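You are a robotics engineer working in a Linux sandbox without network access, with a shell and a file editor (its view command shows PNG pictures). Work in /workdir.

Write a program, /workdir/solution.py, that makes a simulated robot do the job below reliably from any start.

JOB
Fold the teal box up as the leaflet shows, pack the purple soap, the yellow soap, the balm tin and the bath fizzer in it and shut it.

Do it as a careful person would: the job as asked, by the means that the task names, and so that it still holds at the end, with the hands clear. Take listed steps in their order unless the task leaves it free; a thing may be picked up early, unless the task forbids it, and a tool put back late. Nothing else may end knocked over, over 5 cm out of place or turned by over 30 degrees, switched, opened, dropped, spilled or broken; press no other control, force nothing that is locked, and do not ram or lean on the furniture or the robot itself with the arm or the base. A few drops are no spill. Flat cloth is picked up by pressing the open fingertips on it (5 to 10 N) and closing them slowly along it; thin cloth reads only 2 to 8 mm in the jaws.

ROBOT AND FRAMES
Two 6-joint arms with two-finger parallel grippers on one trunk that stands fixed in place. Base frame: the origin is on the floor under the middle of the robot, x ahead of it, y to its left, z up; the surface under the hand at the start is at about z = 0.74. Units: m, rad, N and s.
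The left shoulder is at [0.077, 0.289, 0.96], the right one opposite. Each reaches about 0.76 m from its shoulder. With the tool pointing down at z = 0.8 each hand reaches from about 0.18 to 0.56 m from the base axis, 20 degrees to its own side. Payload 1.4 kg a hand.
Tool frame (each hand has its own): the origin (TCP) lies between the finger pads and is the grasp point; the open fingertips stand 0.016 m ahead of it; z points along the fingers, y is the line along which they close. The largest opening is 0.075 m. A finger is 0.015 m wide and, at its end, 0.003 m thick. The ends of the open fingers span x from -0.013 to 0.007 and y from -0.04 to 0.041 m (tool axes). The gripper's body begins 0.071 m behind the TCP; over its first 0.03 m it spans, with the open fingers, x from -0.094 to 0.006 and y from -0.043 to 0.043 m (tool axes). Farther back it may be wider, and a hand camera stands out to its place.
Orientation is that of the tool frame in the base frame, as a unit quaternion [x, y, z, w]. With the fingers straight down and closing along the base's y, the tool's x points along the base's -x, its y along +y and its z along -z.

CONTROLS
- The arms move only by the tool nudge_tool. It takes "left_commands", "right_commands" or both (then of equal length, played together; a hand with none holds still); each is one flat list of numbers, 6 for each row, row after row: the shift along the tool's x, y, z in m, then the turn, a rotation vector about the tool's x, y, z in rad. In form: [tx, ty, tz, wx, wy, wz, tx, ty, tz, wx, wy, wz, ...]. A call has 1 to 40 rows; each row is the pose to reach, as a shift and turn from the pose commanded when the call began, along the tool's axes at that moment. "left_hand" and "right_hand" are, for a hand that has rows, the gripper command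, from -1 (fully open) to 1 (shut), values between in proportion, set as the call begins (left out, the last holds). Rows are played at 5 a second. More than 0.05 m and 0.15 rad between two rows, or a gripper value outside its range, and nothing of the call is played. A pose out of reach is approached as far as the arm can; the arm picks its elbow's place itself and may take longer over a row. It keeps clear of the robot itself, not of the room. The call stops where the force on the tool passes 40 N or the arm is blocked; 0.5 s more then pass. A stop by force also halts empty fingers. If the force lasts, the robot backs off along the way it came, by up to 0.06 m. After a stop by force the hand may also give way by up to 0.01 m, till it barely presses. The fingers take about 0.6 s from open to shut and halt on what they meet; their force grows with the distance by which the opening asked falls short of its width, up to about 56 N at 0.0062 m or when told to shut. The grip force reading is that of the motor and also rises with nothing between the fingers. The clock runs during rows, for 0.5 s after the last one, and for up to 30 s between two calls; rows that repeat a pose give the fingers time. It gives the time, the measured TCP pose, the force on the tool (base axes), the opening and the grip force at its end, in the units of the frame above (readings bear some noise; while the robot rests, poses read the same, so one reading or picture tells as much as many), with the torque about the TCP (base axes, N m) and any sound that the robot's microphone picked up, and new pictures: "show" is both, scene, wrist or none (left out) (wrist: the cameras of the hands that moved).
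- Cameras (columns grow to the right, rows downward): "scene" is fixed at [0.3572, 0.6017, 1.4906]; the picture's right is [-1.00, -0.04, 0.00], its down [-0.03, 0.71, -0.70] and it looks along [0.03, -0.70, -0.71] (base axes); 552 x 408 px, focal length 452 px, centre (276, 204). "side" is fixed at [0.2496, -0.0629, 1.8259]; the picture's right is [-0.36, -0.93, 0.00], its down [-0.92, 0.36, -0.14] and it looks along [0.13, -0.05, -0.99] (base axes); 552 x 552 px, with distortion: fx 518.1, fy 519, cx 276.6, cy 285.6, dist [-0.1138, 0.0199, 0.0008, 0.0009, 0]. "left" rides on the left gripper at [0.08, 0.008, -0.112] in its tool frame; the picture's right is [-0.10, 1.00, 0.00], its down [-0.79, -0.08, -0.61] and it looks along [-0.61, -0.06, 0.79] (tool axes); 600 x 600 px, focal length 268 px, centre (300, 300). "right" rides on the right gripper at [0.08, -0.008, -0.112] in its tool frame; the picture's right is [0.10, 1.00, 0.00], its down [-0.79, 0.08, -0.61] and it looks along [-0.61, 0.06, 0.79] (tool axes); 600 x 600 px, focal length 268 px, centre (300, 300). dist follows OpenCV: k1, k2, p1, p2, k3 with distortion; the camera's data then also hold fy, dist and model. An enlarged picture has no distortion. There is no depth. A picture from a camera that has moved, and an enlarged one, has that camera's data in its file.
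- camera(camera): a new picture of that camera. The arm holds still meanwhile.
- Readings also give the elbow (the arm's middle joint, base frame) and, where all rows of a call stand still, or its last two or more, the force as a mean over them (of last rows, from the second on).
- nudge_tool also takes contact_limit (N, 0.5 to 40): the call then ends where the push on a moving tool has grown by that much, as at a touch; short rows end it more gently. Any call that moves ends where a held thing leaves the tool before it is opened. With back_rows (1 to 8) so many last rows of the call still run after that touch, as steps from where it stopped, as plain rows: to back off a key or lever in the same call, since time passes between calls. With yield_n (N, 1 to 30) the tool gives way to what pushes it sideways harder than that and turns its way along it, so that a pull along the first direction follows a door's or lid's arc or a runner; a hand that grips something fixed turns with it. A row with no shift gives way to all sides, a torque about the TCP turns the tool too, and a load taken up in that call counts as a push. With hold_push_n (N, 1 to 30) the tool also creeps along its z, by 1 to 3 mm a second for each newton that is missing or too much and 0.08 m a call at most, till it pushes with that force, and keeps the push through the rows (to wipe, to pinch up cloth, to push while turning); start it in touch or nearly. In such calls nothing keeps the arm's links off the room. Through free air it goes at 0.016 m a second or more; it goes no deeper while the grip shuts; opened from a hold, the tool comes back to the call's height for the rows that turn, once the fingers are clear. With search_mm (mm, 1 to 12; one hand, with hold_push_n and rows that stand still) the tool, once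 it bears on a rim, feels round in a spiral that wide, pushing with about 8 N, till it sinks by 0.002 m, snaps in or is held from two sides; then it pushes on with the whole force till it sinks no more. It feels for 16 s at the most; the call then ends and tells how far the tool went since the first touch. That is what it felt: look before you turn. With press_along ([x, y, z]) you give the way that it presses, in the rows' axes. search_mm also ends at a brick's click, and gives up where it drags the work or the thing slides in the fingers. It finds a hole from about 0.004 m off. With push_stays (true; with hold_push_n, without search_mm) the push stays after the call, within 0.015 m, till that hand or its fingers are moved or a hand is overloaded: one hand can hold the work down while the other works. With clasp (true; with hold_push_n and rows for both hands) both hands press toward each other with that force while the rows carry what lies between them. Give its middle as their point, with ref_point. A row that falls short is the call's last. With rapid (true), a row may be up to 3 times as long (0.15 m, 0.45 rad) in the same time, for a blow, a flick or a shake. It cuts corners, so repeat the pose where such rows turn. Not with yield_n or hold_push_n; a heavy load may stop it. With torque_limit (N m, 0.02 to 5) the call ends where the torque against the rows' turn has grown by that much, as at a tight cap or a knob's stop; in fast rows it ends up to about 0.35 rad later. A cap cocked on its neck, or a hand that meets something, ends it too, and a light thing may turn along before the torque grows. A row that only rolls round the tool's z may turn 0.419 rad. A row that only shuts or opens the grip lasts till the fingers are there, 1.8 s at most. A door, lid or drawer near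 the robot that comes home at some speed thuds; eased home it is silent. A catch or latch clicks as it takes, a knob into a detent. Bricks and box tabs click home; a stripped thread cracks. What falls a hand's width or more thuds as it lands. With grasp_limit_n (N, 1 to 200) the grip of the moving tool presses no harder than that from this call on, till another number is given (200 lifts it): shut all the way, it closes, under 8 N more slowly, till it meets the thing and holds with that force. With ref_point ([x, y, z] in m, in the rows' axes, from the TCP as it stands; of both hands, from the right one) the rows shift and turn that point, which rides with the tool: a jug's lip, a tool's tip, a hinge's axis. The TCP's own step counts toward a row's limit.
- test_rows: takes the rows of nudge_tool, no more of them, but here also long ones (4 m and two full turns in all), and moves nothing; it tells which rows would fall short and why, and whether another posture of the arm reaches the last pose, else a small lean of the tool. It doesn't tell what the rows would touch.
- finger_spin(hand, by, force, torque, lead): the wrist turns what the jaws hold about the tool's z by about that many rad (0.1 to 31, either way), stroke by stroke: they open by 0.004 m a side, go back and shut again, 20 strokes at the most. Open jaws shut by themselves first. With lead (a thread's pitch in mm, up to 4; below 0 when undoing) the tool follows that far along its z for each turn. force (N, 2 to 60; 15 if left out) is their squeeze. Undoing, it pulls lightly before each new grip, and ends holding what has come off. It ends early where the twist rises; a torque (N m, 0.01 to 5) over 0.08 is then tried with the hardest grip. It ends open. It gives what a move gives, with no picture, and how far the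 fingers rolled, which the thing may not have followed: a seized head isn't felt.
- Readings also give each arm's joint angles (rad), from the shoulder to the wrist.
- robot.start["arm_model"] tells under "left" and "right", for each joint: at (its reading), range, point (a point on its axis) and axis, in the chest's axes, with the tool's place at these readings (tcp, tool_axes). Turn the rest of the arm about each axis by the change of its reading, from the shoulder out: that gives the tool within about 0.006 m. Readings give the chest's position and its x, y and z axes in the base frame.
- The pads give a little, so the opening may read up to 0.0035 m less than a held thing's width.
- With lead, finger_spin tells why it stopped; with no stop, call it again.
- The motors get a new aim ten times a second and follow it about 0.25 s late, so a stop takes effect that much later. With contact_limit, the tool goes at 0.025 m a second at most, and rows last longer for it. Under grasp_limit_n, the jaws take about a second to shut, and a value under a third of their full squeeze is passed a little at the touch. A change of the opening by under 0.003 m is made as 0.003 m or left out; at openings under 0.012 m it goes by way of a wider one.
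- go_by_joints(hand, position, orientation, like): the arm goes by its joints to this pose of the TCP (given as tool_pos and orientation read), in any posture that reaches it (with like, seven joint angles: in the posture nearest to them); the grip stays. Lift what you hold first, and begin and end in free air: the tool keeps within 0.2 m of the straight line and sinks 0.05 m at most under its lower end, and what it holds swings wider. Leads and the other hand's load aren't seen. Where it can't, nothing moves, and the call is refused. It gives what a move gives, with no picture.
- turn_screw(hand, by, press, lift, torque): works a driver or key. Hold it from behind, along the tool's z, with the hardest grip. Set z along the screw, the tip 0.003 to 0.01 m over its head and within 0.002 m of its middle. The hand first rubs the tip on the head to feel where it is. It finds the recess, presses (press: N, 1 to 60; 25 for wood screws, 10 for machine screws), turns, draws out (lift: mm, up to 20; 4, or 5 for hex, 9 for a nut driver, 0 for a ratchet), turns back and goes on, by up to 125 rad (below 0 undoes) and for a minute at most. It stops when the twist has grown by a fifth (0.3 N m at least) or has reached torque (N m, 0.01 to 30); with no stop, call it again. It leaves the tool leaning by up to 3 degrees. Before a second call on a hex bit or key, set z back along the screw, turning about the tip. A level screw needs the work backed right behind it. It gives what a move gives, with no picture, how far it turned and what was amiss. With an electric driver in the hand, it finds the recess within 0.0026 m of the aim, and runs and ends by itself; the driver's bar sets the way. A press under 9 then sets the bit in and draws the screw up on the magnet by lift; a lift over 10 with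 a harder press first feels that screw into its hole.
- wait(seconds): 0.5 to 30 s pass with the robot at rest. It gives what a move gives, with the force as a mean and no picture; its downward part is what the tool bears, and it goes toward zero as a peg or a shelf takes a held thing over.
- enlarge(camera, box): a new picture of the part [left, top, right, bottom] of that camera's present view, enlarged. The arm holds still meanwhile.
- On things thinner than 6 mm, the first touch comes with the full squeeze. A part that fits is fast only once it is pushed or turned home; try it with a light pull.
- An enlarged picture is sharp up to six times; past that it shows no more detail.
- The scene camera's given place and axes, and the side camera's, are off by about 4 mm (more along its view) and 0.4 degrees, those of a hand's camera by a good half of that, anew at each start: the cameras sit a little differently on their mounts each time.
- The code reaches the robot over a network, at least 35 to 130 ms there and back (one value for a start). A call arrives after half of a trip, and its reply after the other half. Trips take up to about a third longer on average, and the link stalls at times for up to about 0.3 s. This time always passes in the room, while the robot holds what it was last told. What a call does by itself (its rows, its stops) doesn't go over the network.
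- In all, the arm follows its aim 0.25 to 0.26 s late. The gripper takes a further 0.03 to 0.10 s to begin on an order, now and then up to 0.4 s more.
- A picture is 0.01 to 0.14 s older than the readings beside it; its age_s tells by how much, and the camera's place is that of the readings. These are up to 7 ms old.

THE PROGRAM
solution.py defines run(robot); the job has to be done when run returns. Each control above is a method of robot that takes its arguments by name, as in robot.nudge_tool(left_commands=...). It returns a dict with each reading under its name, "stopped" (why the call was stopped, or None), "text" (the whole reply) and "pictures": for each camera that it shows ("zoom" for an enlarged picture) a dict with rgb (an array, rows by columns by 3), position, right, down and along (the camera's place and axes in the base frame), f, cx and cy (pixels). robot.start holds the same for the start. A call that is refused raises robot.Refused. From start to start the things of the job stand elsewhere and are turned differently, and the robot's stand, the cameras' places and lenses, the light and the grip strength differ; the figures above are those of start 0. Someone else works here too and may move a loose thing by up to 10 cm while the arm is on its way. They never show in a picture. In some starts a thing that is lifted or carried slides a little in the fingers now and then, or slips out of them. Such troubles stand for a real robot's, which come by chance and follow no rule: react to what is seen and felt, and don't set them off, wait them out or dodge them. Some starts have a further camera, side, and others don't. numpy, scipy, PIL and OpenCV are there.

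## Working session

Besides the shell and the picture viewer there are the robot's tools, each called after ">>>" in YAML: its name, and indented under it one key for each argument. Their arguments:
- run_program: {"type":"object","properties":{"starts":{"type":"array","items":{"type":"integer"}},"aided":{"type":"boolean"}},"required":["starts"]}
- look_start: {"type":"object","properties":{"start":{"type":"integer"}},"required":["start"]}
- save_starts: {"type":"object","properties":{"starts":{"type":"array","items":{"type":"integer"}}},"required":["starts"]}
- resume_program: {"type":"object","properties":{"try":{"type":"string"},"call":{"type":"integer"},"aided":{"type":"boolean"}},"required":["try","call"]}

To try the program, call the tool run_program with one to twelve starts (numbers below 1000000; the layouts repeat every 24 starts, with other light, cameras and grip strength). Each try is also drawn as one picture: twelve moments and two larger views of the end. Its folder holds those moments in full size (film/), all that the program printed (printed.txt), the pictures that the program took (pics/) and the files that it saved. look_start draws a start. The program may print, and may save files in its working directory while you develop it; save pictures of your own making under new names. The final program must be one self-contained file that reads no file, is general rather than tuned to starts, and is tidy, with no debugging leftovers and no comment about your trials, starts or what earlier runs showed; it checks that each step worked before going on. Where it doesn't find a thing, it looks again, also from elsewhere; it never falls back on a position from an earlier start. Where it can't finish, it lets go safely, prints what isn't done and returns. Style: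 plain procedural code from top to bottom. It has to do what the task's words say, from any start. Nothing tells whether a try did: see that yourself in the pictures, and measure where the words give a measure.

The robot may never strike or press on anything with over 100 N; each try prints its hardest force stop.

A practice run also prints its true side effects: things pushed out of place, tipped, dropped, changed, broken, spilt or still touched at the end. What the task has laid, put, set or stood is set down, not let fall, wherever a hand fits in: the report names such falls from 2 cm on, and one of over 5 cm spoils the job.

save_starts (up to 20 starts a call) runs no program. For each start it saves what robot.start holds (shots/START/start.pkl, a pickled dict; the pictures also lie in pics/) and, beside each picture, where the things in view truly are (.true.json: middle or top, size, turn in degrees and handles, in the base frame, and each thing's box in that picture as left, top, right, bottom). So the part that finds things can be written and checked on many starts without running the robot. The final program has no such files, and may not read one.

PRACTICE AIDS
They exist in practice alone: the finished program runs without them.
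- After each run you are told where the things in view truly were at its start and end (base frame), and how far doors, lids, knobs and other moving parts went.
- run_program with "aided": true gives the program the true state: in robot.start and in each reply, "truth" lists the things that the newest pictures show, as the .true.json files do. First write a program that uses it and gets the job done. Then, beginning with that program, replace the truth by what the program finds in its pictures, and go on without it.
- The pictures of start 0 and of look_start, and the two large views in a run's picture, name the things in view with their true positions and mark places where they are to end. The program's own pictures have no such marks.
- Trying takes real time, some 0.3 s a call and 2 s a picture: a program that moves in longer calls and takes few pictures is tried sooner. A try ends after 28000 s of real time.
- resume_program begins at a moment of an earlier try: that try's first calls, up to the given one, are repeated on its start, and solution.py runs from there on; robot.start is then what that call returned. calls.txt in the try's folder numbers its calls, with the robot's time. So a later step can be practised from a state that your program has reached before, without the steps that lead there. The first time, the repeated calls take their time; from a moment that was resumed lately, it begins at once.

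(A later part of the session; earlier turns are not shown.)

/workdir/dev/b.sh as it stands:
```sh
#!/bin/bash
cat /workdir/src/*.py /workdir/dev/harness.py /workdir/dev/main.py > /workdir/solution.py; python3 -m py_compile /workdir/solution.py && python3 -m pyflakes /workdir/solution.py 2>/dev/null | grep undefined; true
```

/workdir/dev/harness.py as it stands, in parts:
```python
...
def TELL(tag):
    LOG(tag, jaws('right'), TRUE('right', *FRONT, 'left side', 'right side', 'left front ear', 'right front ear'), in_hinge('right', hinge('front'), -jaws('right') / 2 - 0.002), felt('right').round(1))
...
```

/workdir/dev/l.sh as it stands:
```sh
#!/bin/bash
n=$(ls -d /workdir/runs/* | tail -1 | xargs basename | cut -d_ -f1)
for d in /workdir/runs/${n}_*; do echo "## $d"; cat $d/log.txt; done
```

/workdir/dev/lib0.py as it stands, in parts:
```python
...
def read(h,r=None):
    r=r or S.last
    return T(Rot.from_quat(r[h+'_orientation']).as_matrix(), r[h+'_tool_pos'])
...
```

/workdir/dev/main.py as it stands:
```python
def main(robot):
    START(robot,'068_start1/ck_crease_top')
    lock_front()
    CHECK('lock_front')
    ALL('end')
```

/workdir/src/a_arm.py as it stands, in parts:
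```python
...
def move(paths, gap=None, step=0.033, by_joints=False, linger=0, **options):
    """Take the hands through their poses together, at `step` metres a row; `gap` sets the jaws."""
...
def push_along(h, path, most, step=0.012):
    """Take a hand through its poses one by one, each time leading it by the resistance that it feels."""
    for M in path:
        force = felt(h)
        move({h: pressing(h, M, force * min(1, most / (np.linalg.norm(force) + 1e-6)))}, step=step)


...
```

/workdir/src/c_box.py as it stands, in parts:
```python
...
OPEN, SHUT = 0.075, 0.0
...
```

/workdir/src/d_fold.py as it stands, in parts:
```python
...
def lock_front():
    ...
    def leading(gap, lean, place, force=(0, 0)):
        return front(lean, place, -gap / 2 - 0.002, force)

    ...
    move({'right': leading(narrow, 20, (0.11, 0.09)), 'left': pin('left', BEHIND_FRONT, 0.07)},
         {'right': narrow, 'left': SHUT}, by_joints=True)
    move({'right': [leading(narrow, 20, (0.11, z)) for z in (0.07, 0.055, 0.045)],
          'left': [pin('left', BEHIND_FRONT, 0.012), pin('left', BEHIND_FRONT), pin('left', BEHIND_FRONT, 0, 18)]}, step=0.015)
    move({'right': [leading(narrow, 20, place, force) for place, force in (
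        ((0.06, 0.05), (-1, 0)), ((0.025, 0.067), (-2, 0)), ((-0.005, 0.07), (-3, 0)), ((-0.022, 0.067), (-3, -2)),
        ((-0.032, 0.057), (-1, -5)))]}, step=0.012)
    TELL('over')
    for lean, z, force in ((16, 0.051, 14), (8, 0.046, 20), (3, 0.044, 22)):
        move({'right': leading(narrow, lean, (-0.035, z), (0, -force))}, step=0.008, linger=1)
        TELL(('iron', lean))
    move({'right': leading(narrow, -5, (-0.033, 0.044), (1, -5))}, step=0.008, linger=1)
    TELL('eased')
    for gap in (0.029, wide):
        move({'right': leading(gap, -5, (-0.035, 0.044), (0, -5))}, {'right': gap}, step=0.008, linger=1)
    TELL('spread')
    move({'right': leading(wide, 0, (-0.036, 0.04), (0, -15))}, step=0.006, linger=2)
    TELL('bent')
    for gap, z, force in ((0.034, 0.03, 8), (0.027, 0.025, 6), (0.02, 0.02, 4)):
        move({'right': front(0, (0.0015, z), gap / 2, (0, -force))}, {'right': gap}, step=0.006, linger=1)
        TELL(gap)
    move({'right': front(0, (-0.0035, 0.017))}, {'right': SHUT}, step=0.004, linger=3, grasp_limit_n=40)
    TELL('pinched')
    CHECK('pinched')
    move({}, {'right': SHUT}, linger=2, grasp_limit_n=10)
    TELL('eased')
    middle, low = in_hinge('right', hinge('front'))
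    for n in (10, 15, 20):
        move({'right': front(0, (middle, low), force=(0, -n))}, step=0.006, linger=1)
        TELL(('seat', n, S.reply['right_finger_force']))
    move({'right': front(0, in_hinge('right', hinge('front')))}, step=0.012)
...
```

```bash
cd /workdir && ls runs | tail -3 && sed -n 1,56p src/b_see.py && cat dev/geo.py | head -60
```

```text
071_start1
072_start0
073_start1


# ---------------------------------------------------------------- the box as a model
# Box frame: origin in the middle of the base, on the card's middle plane; x toward the lid, y to the left.

HALF = 0.00135  # half the card's thickness


def mirrored(points):
    return points + [(x, -y) for x, y in points[::-1]]


def panel(parent, point, axis, corners):
    """A panel of the flat blank (given in mm) with points along the edges of both its faces."""
    p = np.array(corners) / 1000
    if np.sum(p[:, 0] * np.roll(p[:, 1], -1) - p[:, 1] * np.roll(p[:, 0], -1)) < 0:
        p = p[::-1]
    rim, along = [], []
    for a, b in zip(p, np.roll(p, -1, 0)):
        length = np.linalg.norm(b - a)
        count = max(1, round(length / 0.005))
        for z in (HALF, -HALF):
            rim += [[*(a + (b - a) * (i + 0.5) / count), z] for i in range(count)]
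            along += [[*((b - a) / length), 0]] * count
    grid = np.mgrid[-0.17:0.3:0.014, -0.133:0.135:0.014].reshape(2, -1).T
    face = [[*g, 0] for g in grid if cv2.pointPolygonTest(np.float32(p * 1000), tuple(g * 1000), False) > 0]
    return SimpleNamespace(parent=parent, point=np.array([*point, 0]) / 1000, axis=np.array([*axis, 0.0]),
                           corners=p, rim=np.array(rim), along=np.array(along), face=np.array(face).reshape(-1, 3))


def blank():
    panels = {
        'base': panel(None, (0, 0), (1, 0), mirrored([(-76.5, 91.5), (76.5, 91.5)])),
        'front': panel('base', (-76.5, 0), (0, 1), mirrored([(-119.5, 92.5), (-76.5, 92.5)])),
        'top': panel('front', (-119.5, 0), (0, 1), mirrored([(-126.5, 92.5), (-119.5, 92.5)])),
        'inner': panel('top', (-126.5, 0), (0, 1), mirrored(
            [(-167.5, 33), (-170.3, 33), (-170.3, 67), (-167.5, 67), (-167.5, 85.5), (-126.5, 88.5)])),
        'back': panel('base', (76.5, 0), (0, -1), mirrored([(76.5, 91.5), (120.5, 91.5)])),
        'lid': panel('back', (120.5, 0), (0, -1), mirrored([(120.5, 88), (263.5, 88)])),
        'tuck': panel('lid', (263.5, 0), (0, -1), mirrored([(263.5, 82), (298.6, 70.5)]))}
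    wall = [(-74.4, 91.5), (74.4, 91.5), (74.4, 134.4), (-74.4, 134.4)]
    ear = [(73.3, 95), (124, 95), (124, 123), (105, 132.8), (73.3, 132.8)]
    wing = [(126.5, 88), (127.5, 94), (132, 101), (142.5, 109), (164, 122), (243.6, 122), (257, 88)]
    for h, s in SIGN.items():
        panels[h + ' side'] = panel('base', (0, 91.5 * s), (s, 0), [(x, s * y) for x, y in wall])
        panels[h + ' front ear'] = panel(h + ' side', (-73.3, 0), (0, 1), [(-x, s * y) for x, y in ear])
        panels[h + ' back ear'] = panel(h + ' side', (73.3, 0), (0, -1), [(x, s * y) for x, y in ear])
        panels[h + ' wing'] = panel('lid', (0, 88 * s), (s, 0), [(x, s * y) for x, y in wing])
    return panels


PANELS = blank()


def box_frame(place=None):
    x, y, yaw = S.place if place is None else place
import sys, pickle, glob
exec(''.join(open(f).read() for f in sorted(glob.glob('/workdir/src/*.py'))))
np.set_printoptions(precision=4, suppress=True, linewidth=200)
from scipy.spatial.distance import cdist
def LOG(*a): pass
def nominal(place):
    S.calibration={h:np.zeros(15) for h in HANDS}; S.place=np.array(place); S.folds={n:0.0 for n in PANELS}
def seg(a,b,r,n=6): return [(*(np.array(a)+t*(np.array(b)-np.array(a))),r) for t in np.linspace(0,1,n)]
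_HB={}
def hand_balls(M,gap=0.0):
    if gap not in _HB:
        L=[]
        for y in (-0.038,0,0.038):
            for z in (-0.076,-0.1): L+=seg((-0.089,y,z),(0.001,y,z),0.006,5)
        L+=seg((-0.044,0,-0.125),(-0.044,0,-0.2),0.034,4)
        L+=seg((0,0,-0.1),(0.08,0,-0.118),0.008,5)+[(0.085,0,-0.118,0.018)]
        for s in (1,-1):
            L+=seg((0.004,s*(gap/2+0.001),0.014),(0.002,s*(gap/2+0.022),-0.066),0.003,7)+seg((-0.003,s*(gap/2+0.001),0.014),(-0.088,s*(gap/2+0.022),-0.066),0.003,9)
            L+=seg((0.002,s*(gap/2+0.022),-0.066),(-0.088,s*(gap/2+0.022),-0.066),0.004,5)
        _HB[gap]=np.array(L)
    L=_HB[gap].copy(); L[:,:3]=apply(M,L[:,:3]); return L
def body_clear(h,M,gap=0.0):
    b=balls(h,M,gap)[15:]; d=np.maximum(0,np.c_[b[:,0]-0.14,np.abs(b[:,2]-0.89)-0.03]); return (np.linalg.norm(d,axis=1)-b[:,3]).min()
def balls(h,M,gap=0.0):
    q=ik(h,M); s=SIGN[h]; A=turn([0,0,-s*q[0]]); o=np.array([0.06,0.3*s,0.96])
    a=[q[1],q[1]+q[2]-BEND,q[1]+q[2]+q[3]]; d=[A@[np.sin(t),0,np.cos(t)] for t in a]
    p0=o+A@[0.02,0,0]; p1=p0+UPPER*d[0]; p2=p1+FORE*d[1]; p3=p2+WRIST*d[2]
    fwd=A@[-np.cos(a[2]),0,np.sin(a[2])]; lat=A@[0,1,0]
    L=seg(p0,p1,0.04)+seg(p1,p2,0.035,9)+seg(p2-0.02*lat,p2+0.02*lat,0.036,3)+seg(p3,p3+0.075*fwd,0.034,4)+seg(p2,p3+0.04*fwd,0.025,4)
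    return np.r_[np.array(L),hand_balls(M,gap)]
def clearance(ML,MR,gl=0.0,gr=0.0):
    a,b=balls('left',ML,gl),balls('right',MR,gr); D=cdist(a[:,:3],b[:,:3])-a[:,3:]-b[:,3]
    return D.min()
def wall_clear(M,gap=0.0,names=('front','inner','left side','right side','left back ear','right back ear')):
    P=panel_poses(S.place,S.folds); pts=np.concatenate([apply(P[n],PANELS[n].rim) for n in names]); b=hand_balls(M,gap)
    return (cdist(pts,b[:,:3])-b[:,3]).min()
def tray():
    S.folds.update({'front':90,'top':90,'inner':90,**{h+e:90 for h in HANDS for e in (' side',' front ear',' back ear')}})
```

View /workdir/runs/073_start1/film.png

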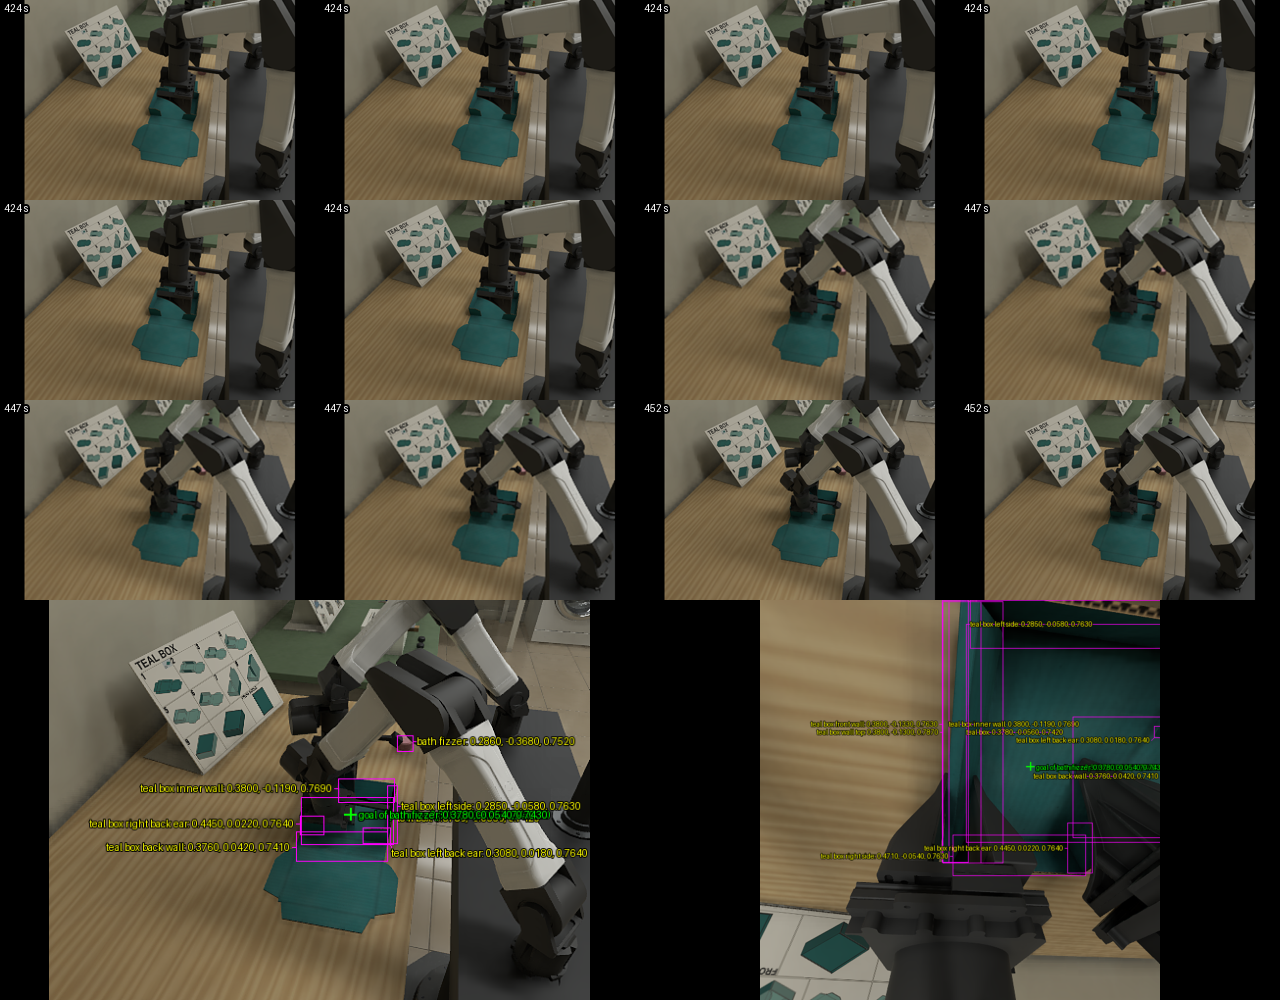

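```bash
cd /workdir && python3 - <<'EOF'
s=open('/workdir/src/d_fold.py').read()
i=s.index("    for lean, z, force in ((16, 0.051, 14)")
j=s.index("    TELL('pinched')")
s=s[:i]+'''    move({'right': leading(narrow, 18, (-0.02, 0.055), (1, -3))}, step=0.008, linger=1)
    TELL('back')
    for lean, z, force in ((14, 0.05, 11), (6, 0.044, 16), (3, 0.042, 20)):
        move({'right': leading(narrow, lean, (-0.022, z), (1, -force))}, step=0.008, linger=1)
        TELL(('iron', lean))
    move({'right': leading(narrow, -5, (-0.024, 0.043), (0, -6))}, step=0.008, linger=1)
    TELL('eased')
    for gap in (0.029, wide):
        move({'right': leading(gap, -5, (-0.027, 0.043), (0, -6))}, {'right': gap}, step=0.008, linger=1)
    TELL('spread')
    move({'right': leading(wide, 0, (-0.031, 0.04), (0, -16))}, step=0.006, linger=2)
    TELL('bent')
    push_along('right', [leading(wide, 0, (-0.032, z)) for z in (0.018, 0.012, 0.008)], 12, 0.006)
    TELL('down')
    move({}, {'right': SHUT}, linger=5, grasp_limit_n=50)
'''+s[j:]
open('/workdir/src/d_fold.py','w').write(s)
EOF
dev/b.sh
```

```text
(no output)
```

>>> resume_program:
  try: "068_start1"
  call: 272
  aided: true

```text
start 1: the program ran to its end; ended at 477 s after 52 calls; force stops 0; side effects: none; picture: runs/074_start1/film.png
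truly, at the start (base frame, m): teal box middle [0.417, 0.082, 0.741], turned -86.0 degrees; purple soap middle [0.517, 0.274, 0.751], turned 9.0 degrees; teal box inside top [0.418, 0.082, 0.743], turned -86.0 degrees; yellow soap middle [0.409, -0.383, 0.751], turned 153.0 degrees; balm tin middle [0.338, 0.294, 0.75], turned -80.0 degrees; bath fizzer middle [0.62, -0.145, 0.752], turned -24.0 degrees; teal box left front ear middle [0.309, 0.188, 0.741], turned to -0.0 degrees (shut 90.0, open 0.0); teal box left side middle [0.409, 0.194, 0.741], turned to 0.0 degrees (shut 90.0, open 0.0); teal box front wall middle [0.319, 0.075, 0.741], turned to -0.0 degrees (shut 90.0, open 0.0); teal box wall top middle [0.294, 0.074, 0.741], turned to -0.0 degrees (shut 90.0, open 0.0); teal box inner wall middle [0.269, 0.072, 0.741], turned to 0.0 degrees (shut 90.0, open 0.0); teal box left back ear middle [0.507, 0.2, 0.741], turned to 0.0 degrees (shut 90.0, open 0.0); teal box right front ear middle [0.324, -0.038, 0.741], turned to -0.0 degrees (shut 90.0, open 0.0); teal box back wall middle [0.515, 0.088, 0.741], turned to -0.0 degrees (shut 90.0, open 0.0); teal box right side middle [0.424, -0.031, 0.741], turned to 0.0 degrees (shut 90.0, open 0.0); teal box left lid wing middle [0.604, 0.197, 0.741], turned to 0.0 degrees (shut 90.0, open 0.0)
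truly, at the end (base frame, m): teal box middle [0.377, -0.03, 0.742], turned 2.0 degrees; purple soap middle [0.389, 0.44, 0.751], turned 1.0 degrees; teal box inside top [0.377, -0.028, 0.743], turned 2.0 degrees; yellow soap middle [0.409, -0.383, 0.751], turned 153.0 degrees; balm tin middle [0.291, 0.441, 0.75], turned -46.0 degrees; bath fizzer middle [0.286, -0.368, 0.752], turned -147.0 degrees; teal box inner wall middle [0.38, -0.125, 0.807], turned to 2.4 degrees (shut 90.0, open 0.0); teal box wall top middle [0.381, -0.128, 0.782], turned to 33.7 degrees (shut 90.0, open 0.0); teal box front wall middle [0.38, -0.117, 0.76], turned to 60.0 degrees (shut 90.0, open 0.0); teal box right front ear middle [0.451, -0.099, 0.769], turned to 92.7 degrees (shut 90.0, open 0.0); teal box left front ear middle [0.309, -0.106, 0.769], turned to 87.3 degrees (shut 90.0, open 0.0); teal box left back ear middle [0.302, 0.044, 0.768], turned to 83.6 degrees (shut 90.0, open 0.0); teal box left side middle [0.28, -0.033, 0.762], turned to 75.0 degrees (shut 90.0, open 0.0); teal box right back ear middle [0.449, 0.049, 0.768], turned to 82.3 degrees (shut 90.0, open 0.0); teal box back wall middle [0.374, 0.069, 0.742], turned to 0.0 degrees (shut 90.0, open 0.0); teal box right side middle [0.474, -0.027, 0.762], turned to 75.1 degrees (shut 90.0, open 0.0)
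truly, parts that move: teal box left front ear turns from 90 (shut) to 0 (open) degrees: -0 at the start, -0 to 145.8 on the way, 87.3 at the end; teal box left side turns from 90 (shut) to 0 (open) degrees: 0 at the start, 0 to 78.6 on the way, 75 at the end; teal box front wall turns from 90 (shut) to 0 (open) degrees: -0 at the start, -0 to 103.9 on the way, 60 at the end; teal box wall top turns from 90 (shut) to 0 (open) degrees: -0 at the start, -0 to 62.1 on the way, 33.7 at the end; teal box inner wall turns from 90 (shut) to 0 (open) degrees: 0 at the start, -0.7 to 15.3 on the way, 2.4 at the end; teal box left back ear turns from 90 (shut) to 0 (open) degrees: 0 at the start, 0 to 83.6 on the way, 83.6 at the end; teal box right front ear turns from 90 (shut) to 0 (open) degrees: -0 at the start, -0 to 156.4 on the way, 92.7 at the end; teal box back wall turns from 90 (shut) to 0 (open) degrees: -0 at the start, -0 to -0 on the way, 0 at the end
```

```bash
cd /workdir && dev/l.sh | cut -c1-190
```

```text
## /workdir/runs/074_start1
425 found [ 0.3808 -0.0585  1.5919] {'front': 23, 'top': 20, 'inner': 4}
435 over 0.016 fw=92.2 wt=42.1 iw=15.3 ls=78.4 rs=79.4 lfe=99.8 rfe=101.2 [-0.0294  0.0601] [ 0.3  2.  -7.4]
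436 back 0.016 fw=91.7 wt=37.5 iw=8.0 ls=78.6 rs=79.4 lfe=97.6 rfe=97.3 [-0.0151  0.0569] [ 0.1  0.3 -4.8]
438 ('iron', 14) 0.016 fw=91.9 wt=27.4 iw=2.5 ls=78.5 rs=79.3 lfe=98.4 rfe=99.1 [-0.004   0.0455] [  0.1   1.9 -12.1]
441 ('iron', 6) 0.016 fw=92.5 wt=27.4 iw=2.5 ls=78.5 rs=79.2 lfe=101.8 rfe=102.7 [-0.0045  0.0448] [  0.6   1.4 -19. ]
442 ('iron', 3) 0.016 fw=92.9 wt=29.7 iw=2.5 ls=78.4 rs=79.1 lfe=104.0 rfe=105.0 [-0.0055  0.0435] [  0.7   0.8 -22.6]
444 eased 0.015 fw=92.9 wt=27.0 iw=2.5 ls=78.4 rs=78.9 lfe=104.0 rfe=104.9 [-0.0064  0.0466] [-0.4  2.5 -7.8]
447 spread 0.042 fw=94.0 wt=29.3 iw=2.5 ls=77.3 rs=78.2 lfe=109.4 rfe=111.9 [-0.0084  0.0461] [-0.1  2.7 -8.4]
449 bent 0.042 fw=96.7 wt=32.9 iw=2.5 ls=75.6 rs=77.4 lfe=125.2 rfe=131.5 [-0.0104  0.0432] [  0.7   1.7 -19.8]
452 down 0.041 fw=103.9 wt=60.2 iw=-0.3 ls=69.0 rs=72.8 lfe=144.0 rfe=156.4 [-0.019   0.0388] [  3.    5.7 -27.7]
455 pinched 0.0 fw=103.8 wt=61.8 iw=-0.7 ls=69.2 rs=72.7 lfe=145.5 rfe=155.5 [-0.0176  0.0386] [  3.6   3.6 -26.2]
455 == checkpoint pinched call 300
456 eased 0.0 fw=103.8 wt=62.1 iw=-0.7 ls=69.2 rs=72.7 lfe=145.8 rfe=155.5 [-0.0176  0.0386] [  3.6   3.6 -26.2]
458 ('seat', 10, 28.2) 0.0 fw=101.2 wt=47.0 iw=-0.4 ls=68.4 rs=72.7 lfe=131.8 rfe=142.2 [-0.0144  0.0428] [  0.6   0.8 -12.2]
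460 ('seat', 15, 28.7) 0.0 fw=101.4 wt=53.4 iw=-0.4 ls=68.3 rs=72.7 lfe=131.8 rfe=142.3 [-0.0146  0.0412] [  0.8   0.7 -16.5]
461 ('seat', 20, 28.5) 0.0 fw=102.4 wt=56.8 iw=-0.4 ls=68.3 rs=72.7 lfe=136.6 rfe=147.8 [-0.0156  0.0401] [  1.    0.6 -21. ]
465 free 0.022 fw=95.4 wt=37.6 iw=0.7 ls=67.9 rs=72.7 lfe=109.2 rfe=110.4 [-0.0149  0.0532] [-0.1  2.2  0.4]
470 ('press', 0) 0.0 fw=94.2 wt=42.0 iw=3.2 ls=70.1 rs=72.8 lfe=108.6 rfe=107.0 [-0.0164  0.0528] [ 0.5  0.9 -3.8]
471 ('press', 8) 0.0 fw=95.5 wt=46.7 iw=3.2 ls=71.7 rs=73.2 lfe=112.6 rfe=111.5 [-0.0144  0.0472] [ 0.4  1.  -9.4]
473 ('press', 16) 0.0 fw=96.1 wt=54.7 iw=3.2 ls=73.9 rs=74.1 lfe=117.4 rfe=117.3 [-0.0144  0.0442] [  0.5   0.8 -16.2]
474 ('press', 24) 0.0 fw=96.2 wt=59.2 iw=2.3 ls=75.0 rs=75.0 lfe=120.2 rfe=120.2 [-0.0148  0.042 ] [  0.8   0.6 -23.3]
477 Traceback (most recent call last):
  File "solution.py", line 1475, in run
    try: main(robot)
         ~~~~^^^^^^^
  File "solution.py", line 1507, in main
    lock_front()
    ~~~~~~~~~~^^
  File "solution.py", line 1115, in lock_front
    raise Failed('the tabs did not click home')
<run_path>.Failed: the tabs did not click home
```

```bash
cd /workdir && python3 - <<'EOF'
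s=open('/workdir/src/d_fold.py').read()
i=s.index("    move({'right': leading(narrow, 18, (-0.02, 0.055), (1, -3))}")
j=s.index("    move({'right': leading(narrow, -5, (-0.024, 0.043)")
s=s[:i]+'''    for lean, z, force in ((16, 0.051, (0, -14)), (8, 0.046, (0, -19)), (3, 0.043, (1, -20)), (3, 0.042, (2.5, -20)), (3, 0.041, (4, -20)), (3, 0.04, (5, -20))):
        move({'right': leading(narrow, lean, (-0.035, z), force)}, step=0.008, linger=1)
        TELL(('iron', lean, force))
'''+s[j:]
s=s.replace("leading(narrow, -5, (-0.024, 0.043), (0, -6))","leading(narrow, -5, (-0.028, 0.041), (0, -6))").replace("leading(gap, -5, (-0.027, 0.043), (0, -6))","leading(gap, -5, (-0.029, 0.041), (0, -6))")
open('/workdir/src/d_fold.py','w').write(s)
EOF
dev/b.sh
```

```text
(no output)
```

>>> resume_program:
  try: "068_start1"
  call: 272
  aided: true

```text
start 1: the program ran to its end; ended at 482 s after 62 calls; force stops 0; side effects: none; picture: runs/075_start1/film.png
truly, at the start (base frame, m): teal box middle [0.417, 0.082, 0.741], turned -86.0 degrees; purple soap middle [0.517, 0.274, 0.751], turned 9.0 degrees; teal box inside top [0.418, 0.082, 0.743], turned -86.0 degrees; yellow soap middle [0.409, -0.383, 0.751], turned 153.0 degrees; balm tin middle [0.338, 0.294, 0.75], turned -80.0 degrees; bath fizzer middle [0.62, -0.145, 0.752], turned -24.0 degrees; teal box left front ear middle [0.309, 0.188, 0.741], turned to -0.0 degrees (shut 90.0, open 0.0); teal box left side middle [0.409, 0.194, 0.741], turned to 0.0 degrees (shut 90.0, open 0.0); teal box front wall middle [0.319, 0.075, 0.741], turned to -0.0 degrees (shut 90.0, open 0.0); teal box wall top middle [0.294, 0.074, 0.741], turned to -0.0 degrees (shut 90.0, open 0.0); teal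 box inner wall middle [0.269, 0.072, 0.741], turned to 0.0 degrees (shut 90.0, open 0.0); teal box left back ear middle [0.507, 0.2, 0.741], turned to 0.0 degrees (shut 90.0, open 0.0); teal box right front ear middle [0.324, -0.038, 0.741], turned to -0.0 degrees (shut 90.0, open 0.0); teal box back wall middle [0.515, 0.088, 0.741], turned to -0.0 degrees (shut 90.0, open 0.0); teal box right side middle [0.424, -0.031, 0.741], turned to 0.0 degrees (shut 90.0, open 0.0); teal box left lid wing middle [0.604, 0.197, 0.741], turned to 0.0 degrees (shut 90.0, open 0.0)
truly, at the end (base frame, m): teal box middle [0.378, -0.056, 0.742], turned 1.0 degrees; purple soap middle [0.389, 0.44, 0.751], turned 1.0 degrees; teal box inside top [0.378, -0.055, 0.743], turned 1.0 degrees; yellow soap middle [0.409, -0.383, 0.751], turned 153.0 degrees; balm tin middle [0.291, 0.441, 0.75], turned -46.0 degrees; bath fizzer middle [0.286, -0.368, 0.752], turned -147.0 degrees; teal box wall top middle [0.38, -0.13, 0.785], turned to 90.0 degrees (shut 90.0, open 0.0); teal box front wall middle [0.38, -0.133, 0.763], turned to 89.3 degrees (shut 90.0, open 0.0); teal box inner wall middle [0.38, -0.126, 0.763], turned to 89.1 degrees (shut 90.0, open 0.0); teal box left side middle [0.286, -0.059, 0.763], turned to 89.1 degrees (shut 90.0, open 0.0); teal box left lid wing middle [0.271, 0.135, 0.742], turned to 0.2 degrees (shut 90.0, open 0.0); teal box lid middle [0.374, 0.135, 0.742], turned to 0.0 degrees (shut 90.0, open 0.0); teal box left back ear middle [0.309, 0.018, 0.763], turned to 83.6 degrees (shut 90.0, open 0.0); teal box lid flap middle [0.372, 0.223, 0.742], turned to 0.0 degrees (shut 90.0, open 0.0); teal box back wall middle [0.376, 0.042, 0.742], turned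 to -0.0 degrees (shut 90.0, open 0.0); teal box right side middle [0.47, -0.054, 0.763], turned to 89.1 degrees (shut 90.0, open 0.0)
truly, parts that move: teal box left front ear turns from 90 (shut) to 0 (open) degrees: -0 at the start, -0 to 101 on the way, 89.5 at the end; teal box left side turns from 90 (shut) to 0 (open) degrees: 0 at the start, 0 to 89.8 on the way, 89.1 at the end; teal box front wall turns from 90 (shut) to 0 (open) degrees: -0 at the start, -0 to 92.2 on the way, 89.3 at the end; teal box wall top turns from 90 (shut) to 0 (open) degrees: -0 at the start, -0 to 96.1 on the way, 90 at the end; teal box inner wall turns from 90 (shut) to 0 (open) degrees: 0 at the start, 0 to 109.8 on the way, 89.1 at the end; teal box left back ear turns from 90 (shut) to 0 (open) degrees: 0 at the start, 0 to 83.6 on the way, 83.6 at the end; teal box right front ear turns from 90 (shut) to 0 (open) degrees: -0 at the start, -0 to 101.8 on the way, 89.5 at the end; teal box back wall turns from 90 (shut) to 0 (open) degrees: -0 at the start, -0 to -0 on the way, -0 at the end
```

```bash
cd /workdir && dev/l.sh | cut -c1-190
```

```text
## /workdir/runs/075_start1
425 found [ 0.3808 -0.0585  1.5919] {'front': 23, 'top': 20, 'inner': 4}
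435 over 0.016 fw=92.2 wt=41.8 iw=15.9 ls=78.4 rs=79.4 lfe=99.8 rfe=101.2 [-0.0303  0.0602] [ 0.2  1.8 -7.1]
437 ('iron', 16, (0, -14)) 0.016 fw=92.1 wt=44.0 iw=28.2 ls=79.6 rs=79.5 lfe=99.9 rfe=100.6 [-0.0324  0.052 ] [  0.7   0.5 -16. ]
439 ('iron', 8, (0, -19)) 0.015 fw=91.9 wt=47.0 iw=33.6 ls=80.7 rs=80.5 lfe=100.1 rfe=101.1 [-0.0334  0.0475] [  1.2   0.2 -21. ]
441 ('iron', 3, (1, -20)) 0.015 fw=91.3 wt=61.2 iw=30.9 ls=84.0 rs=84.1 lfe=101.0 rfe=101.8 [-0.0334  0.0428] [  1.1  -1.2 -20.9]
443 ('iron', 3, (2.5, -20)) 0.015 fw=86.1 wt=91.3 iw=32.2 ls=89.8 rs=89.6 lfe=89.3 rfe=89.3 [-0.0297  0.036 ] [  0.6  -2.7 -18.1]
444 ('iron', 3, (4, -20)) 0.015 fw=86.4 wt=92.0 iw=32.2 ls=89.8 rs=89.6 lfe=89.3 rfe=89.3 [-0.0288  0.0354] [  0.7  -4.1 -18.4]
445 ('iron', 3, (5, -20)) 0.015 fw=86.7 wt=92.6 iw=32.2 ls=89.8 rs=89.6 lfe=89.4 rfe=89.4 [-0.0282  0.0346] [  0.7  -5.  -18.5]
447 eased 0.016 fw=81.0 wt=80.3 iw=22.1 ls=86.8 rs=86.8 lfe=88.8 rfe=88.8 [-0.0277  0.0418] [ 0.1 -0.4 -6.2]
450 spread 0.042 fw=82.5 wt=79.2 iw=30.1 ls=87.4 rs=87.4 lfe=88.8 rfe=88.9 [-0.0352  0.0368] [ 0.3 -1.5 -3.8]
452 bent 0.042 fw=87.8 wt=93.1 iw=50.4 ls=89.3 rs=89.3 lfe=89.4 rfe=89.4 [-0.0296  0.0128] [-0.4 -2.6 -3.3]
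454 down 0.042 fw=88.1 wt=96.1 iw=48.9 ls=89.8 rs=89.8 lfe=89.6 rfe=89.6 [-0.03    0.0107] [ 0.3 -2.3 -3.8]
457 pinched 0.008 fw=90.0 wt=70.3 iw=109.8 ls=88.1 rs=88.1 lfe=89.6 rfe=89.6 [-0.0092  0.0087] [ 0.2 -2.  -3.7]
457 == checkpoint pinched call 304
458 eased 0.009 fw=89.9 wt=70.4 iw=109.7 ls=88.1 rs=88.1 lfe=89.6 rfe=89.6 [-0.0097  0.0087] [ 0.2 -2.  -3.6]
460 ('seat', 10, 11.6) 0.009 fw=89.6 wt=77.6 iw=102.8 ls=88.5 rs=88.5 lfe=89.6 rfe=89.6 [-0.0098  0.0065] [ 0.5 -0.2 -9.3]
460 !! heard: click, click
462 ('seat', 15, 11.9) 0.009 fw=89.6 wt=80.3 iw=100.2 ls=88.5 rs=88.5 lfe=89.6 rfe=89.6 [-0.0096  0.0052] [  0.6  -0.2 -13.8]
463 ('seat', 20, 12.7) 0.009 fw=89.5 wt=80.5 iw=100.0 ls=88.5 rs=88.5 lfe=89.6 rfe=89.6 [-0.0099 -0.0005] [  0.6  -0.5 -16. ]
467 free 0.022 fw=89.4 wt=79.9 iw=99.0 ls=88.5 rs=88.5 lfe=89.5 rfe=89.5 [-0.0163  0.0556] [ 0.2 -0.3 -0.2]
472 ('press', 0) 0.0 fw=89.4 wt=79.9 iw=99.0 ls=88.5 rs=88.5 lfe=89.5 rfe=89.5 [-0.0076  0.0438] [ 0.  -0.1  0.7]
473 ('press', 8) 0.0 fw=89.4 wt=79.9 iw=99.0 ls=88.5 rs=88.5 lfe=89.6 rfe=89.6 [-0.0071  0.0424] [ 0.2 -0.1 -6.9]
475 ('press', 16) 0.0 fw=89.4 wt=81.1 iw=97.8 ls=88.6 rs=88.6 lfe=89.6 rfe=89.6 [-0.0071  0.0411] [  0.5  -0.1 -14.4]
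476 ('press', 24) 0.0 fw=89.5 wt=89.2 iw=89.8 ls=89.0 rs=89.0 lfe=89.5 rfe=89.5 [-0.0075  0.039 ] [  0.8  -0.1 -21.5]
481 found [ 0.3765 -0.0595  1.585 ] {'front': 89}
481 == checkpoint lock_front call 331
481 end fw=89.3 iw=89.1 lbe=83.6 lfe=89.5 ls=89.1 rfe=89.5 rs=89.1 wt=90.0 [[0.378, -0.056, 0.742], 1.0, 0]
```

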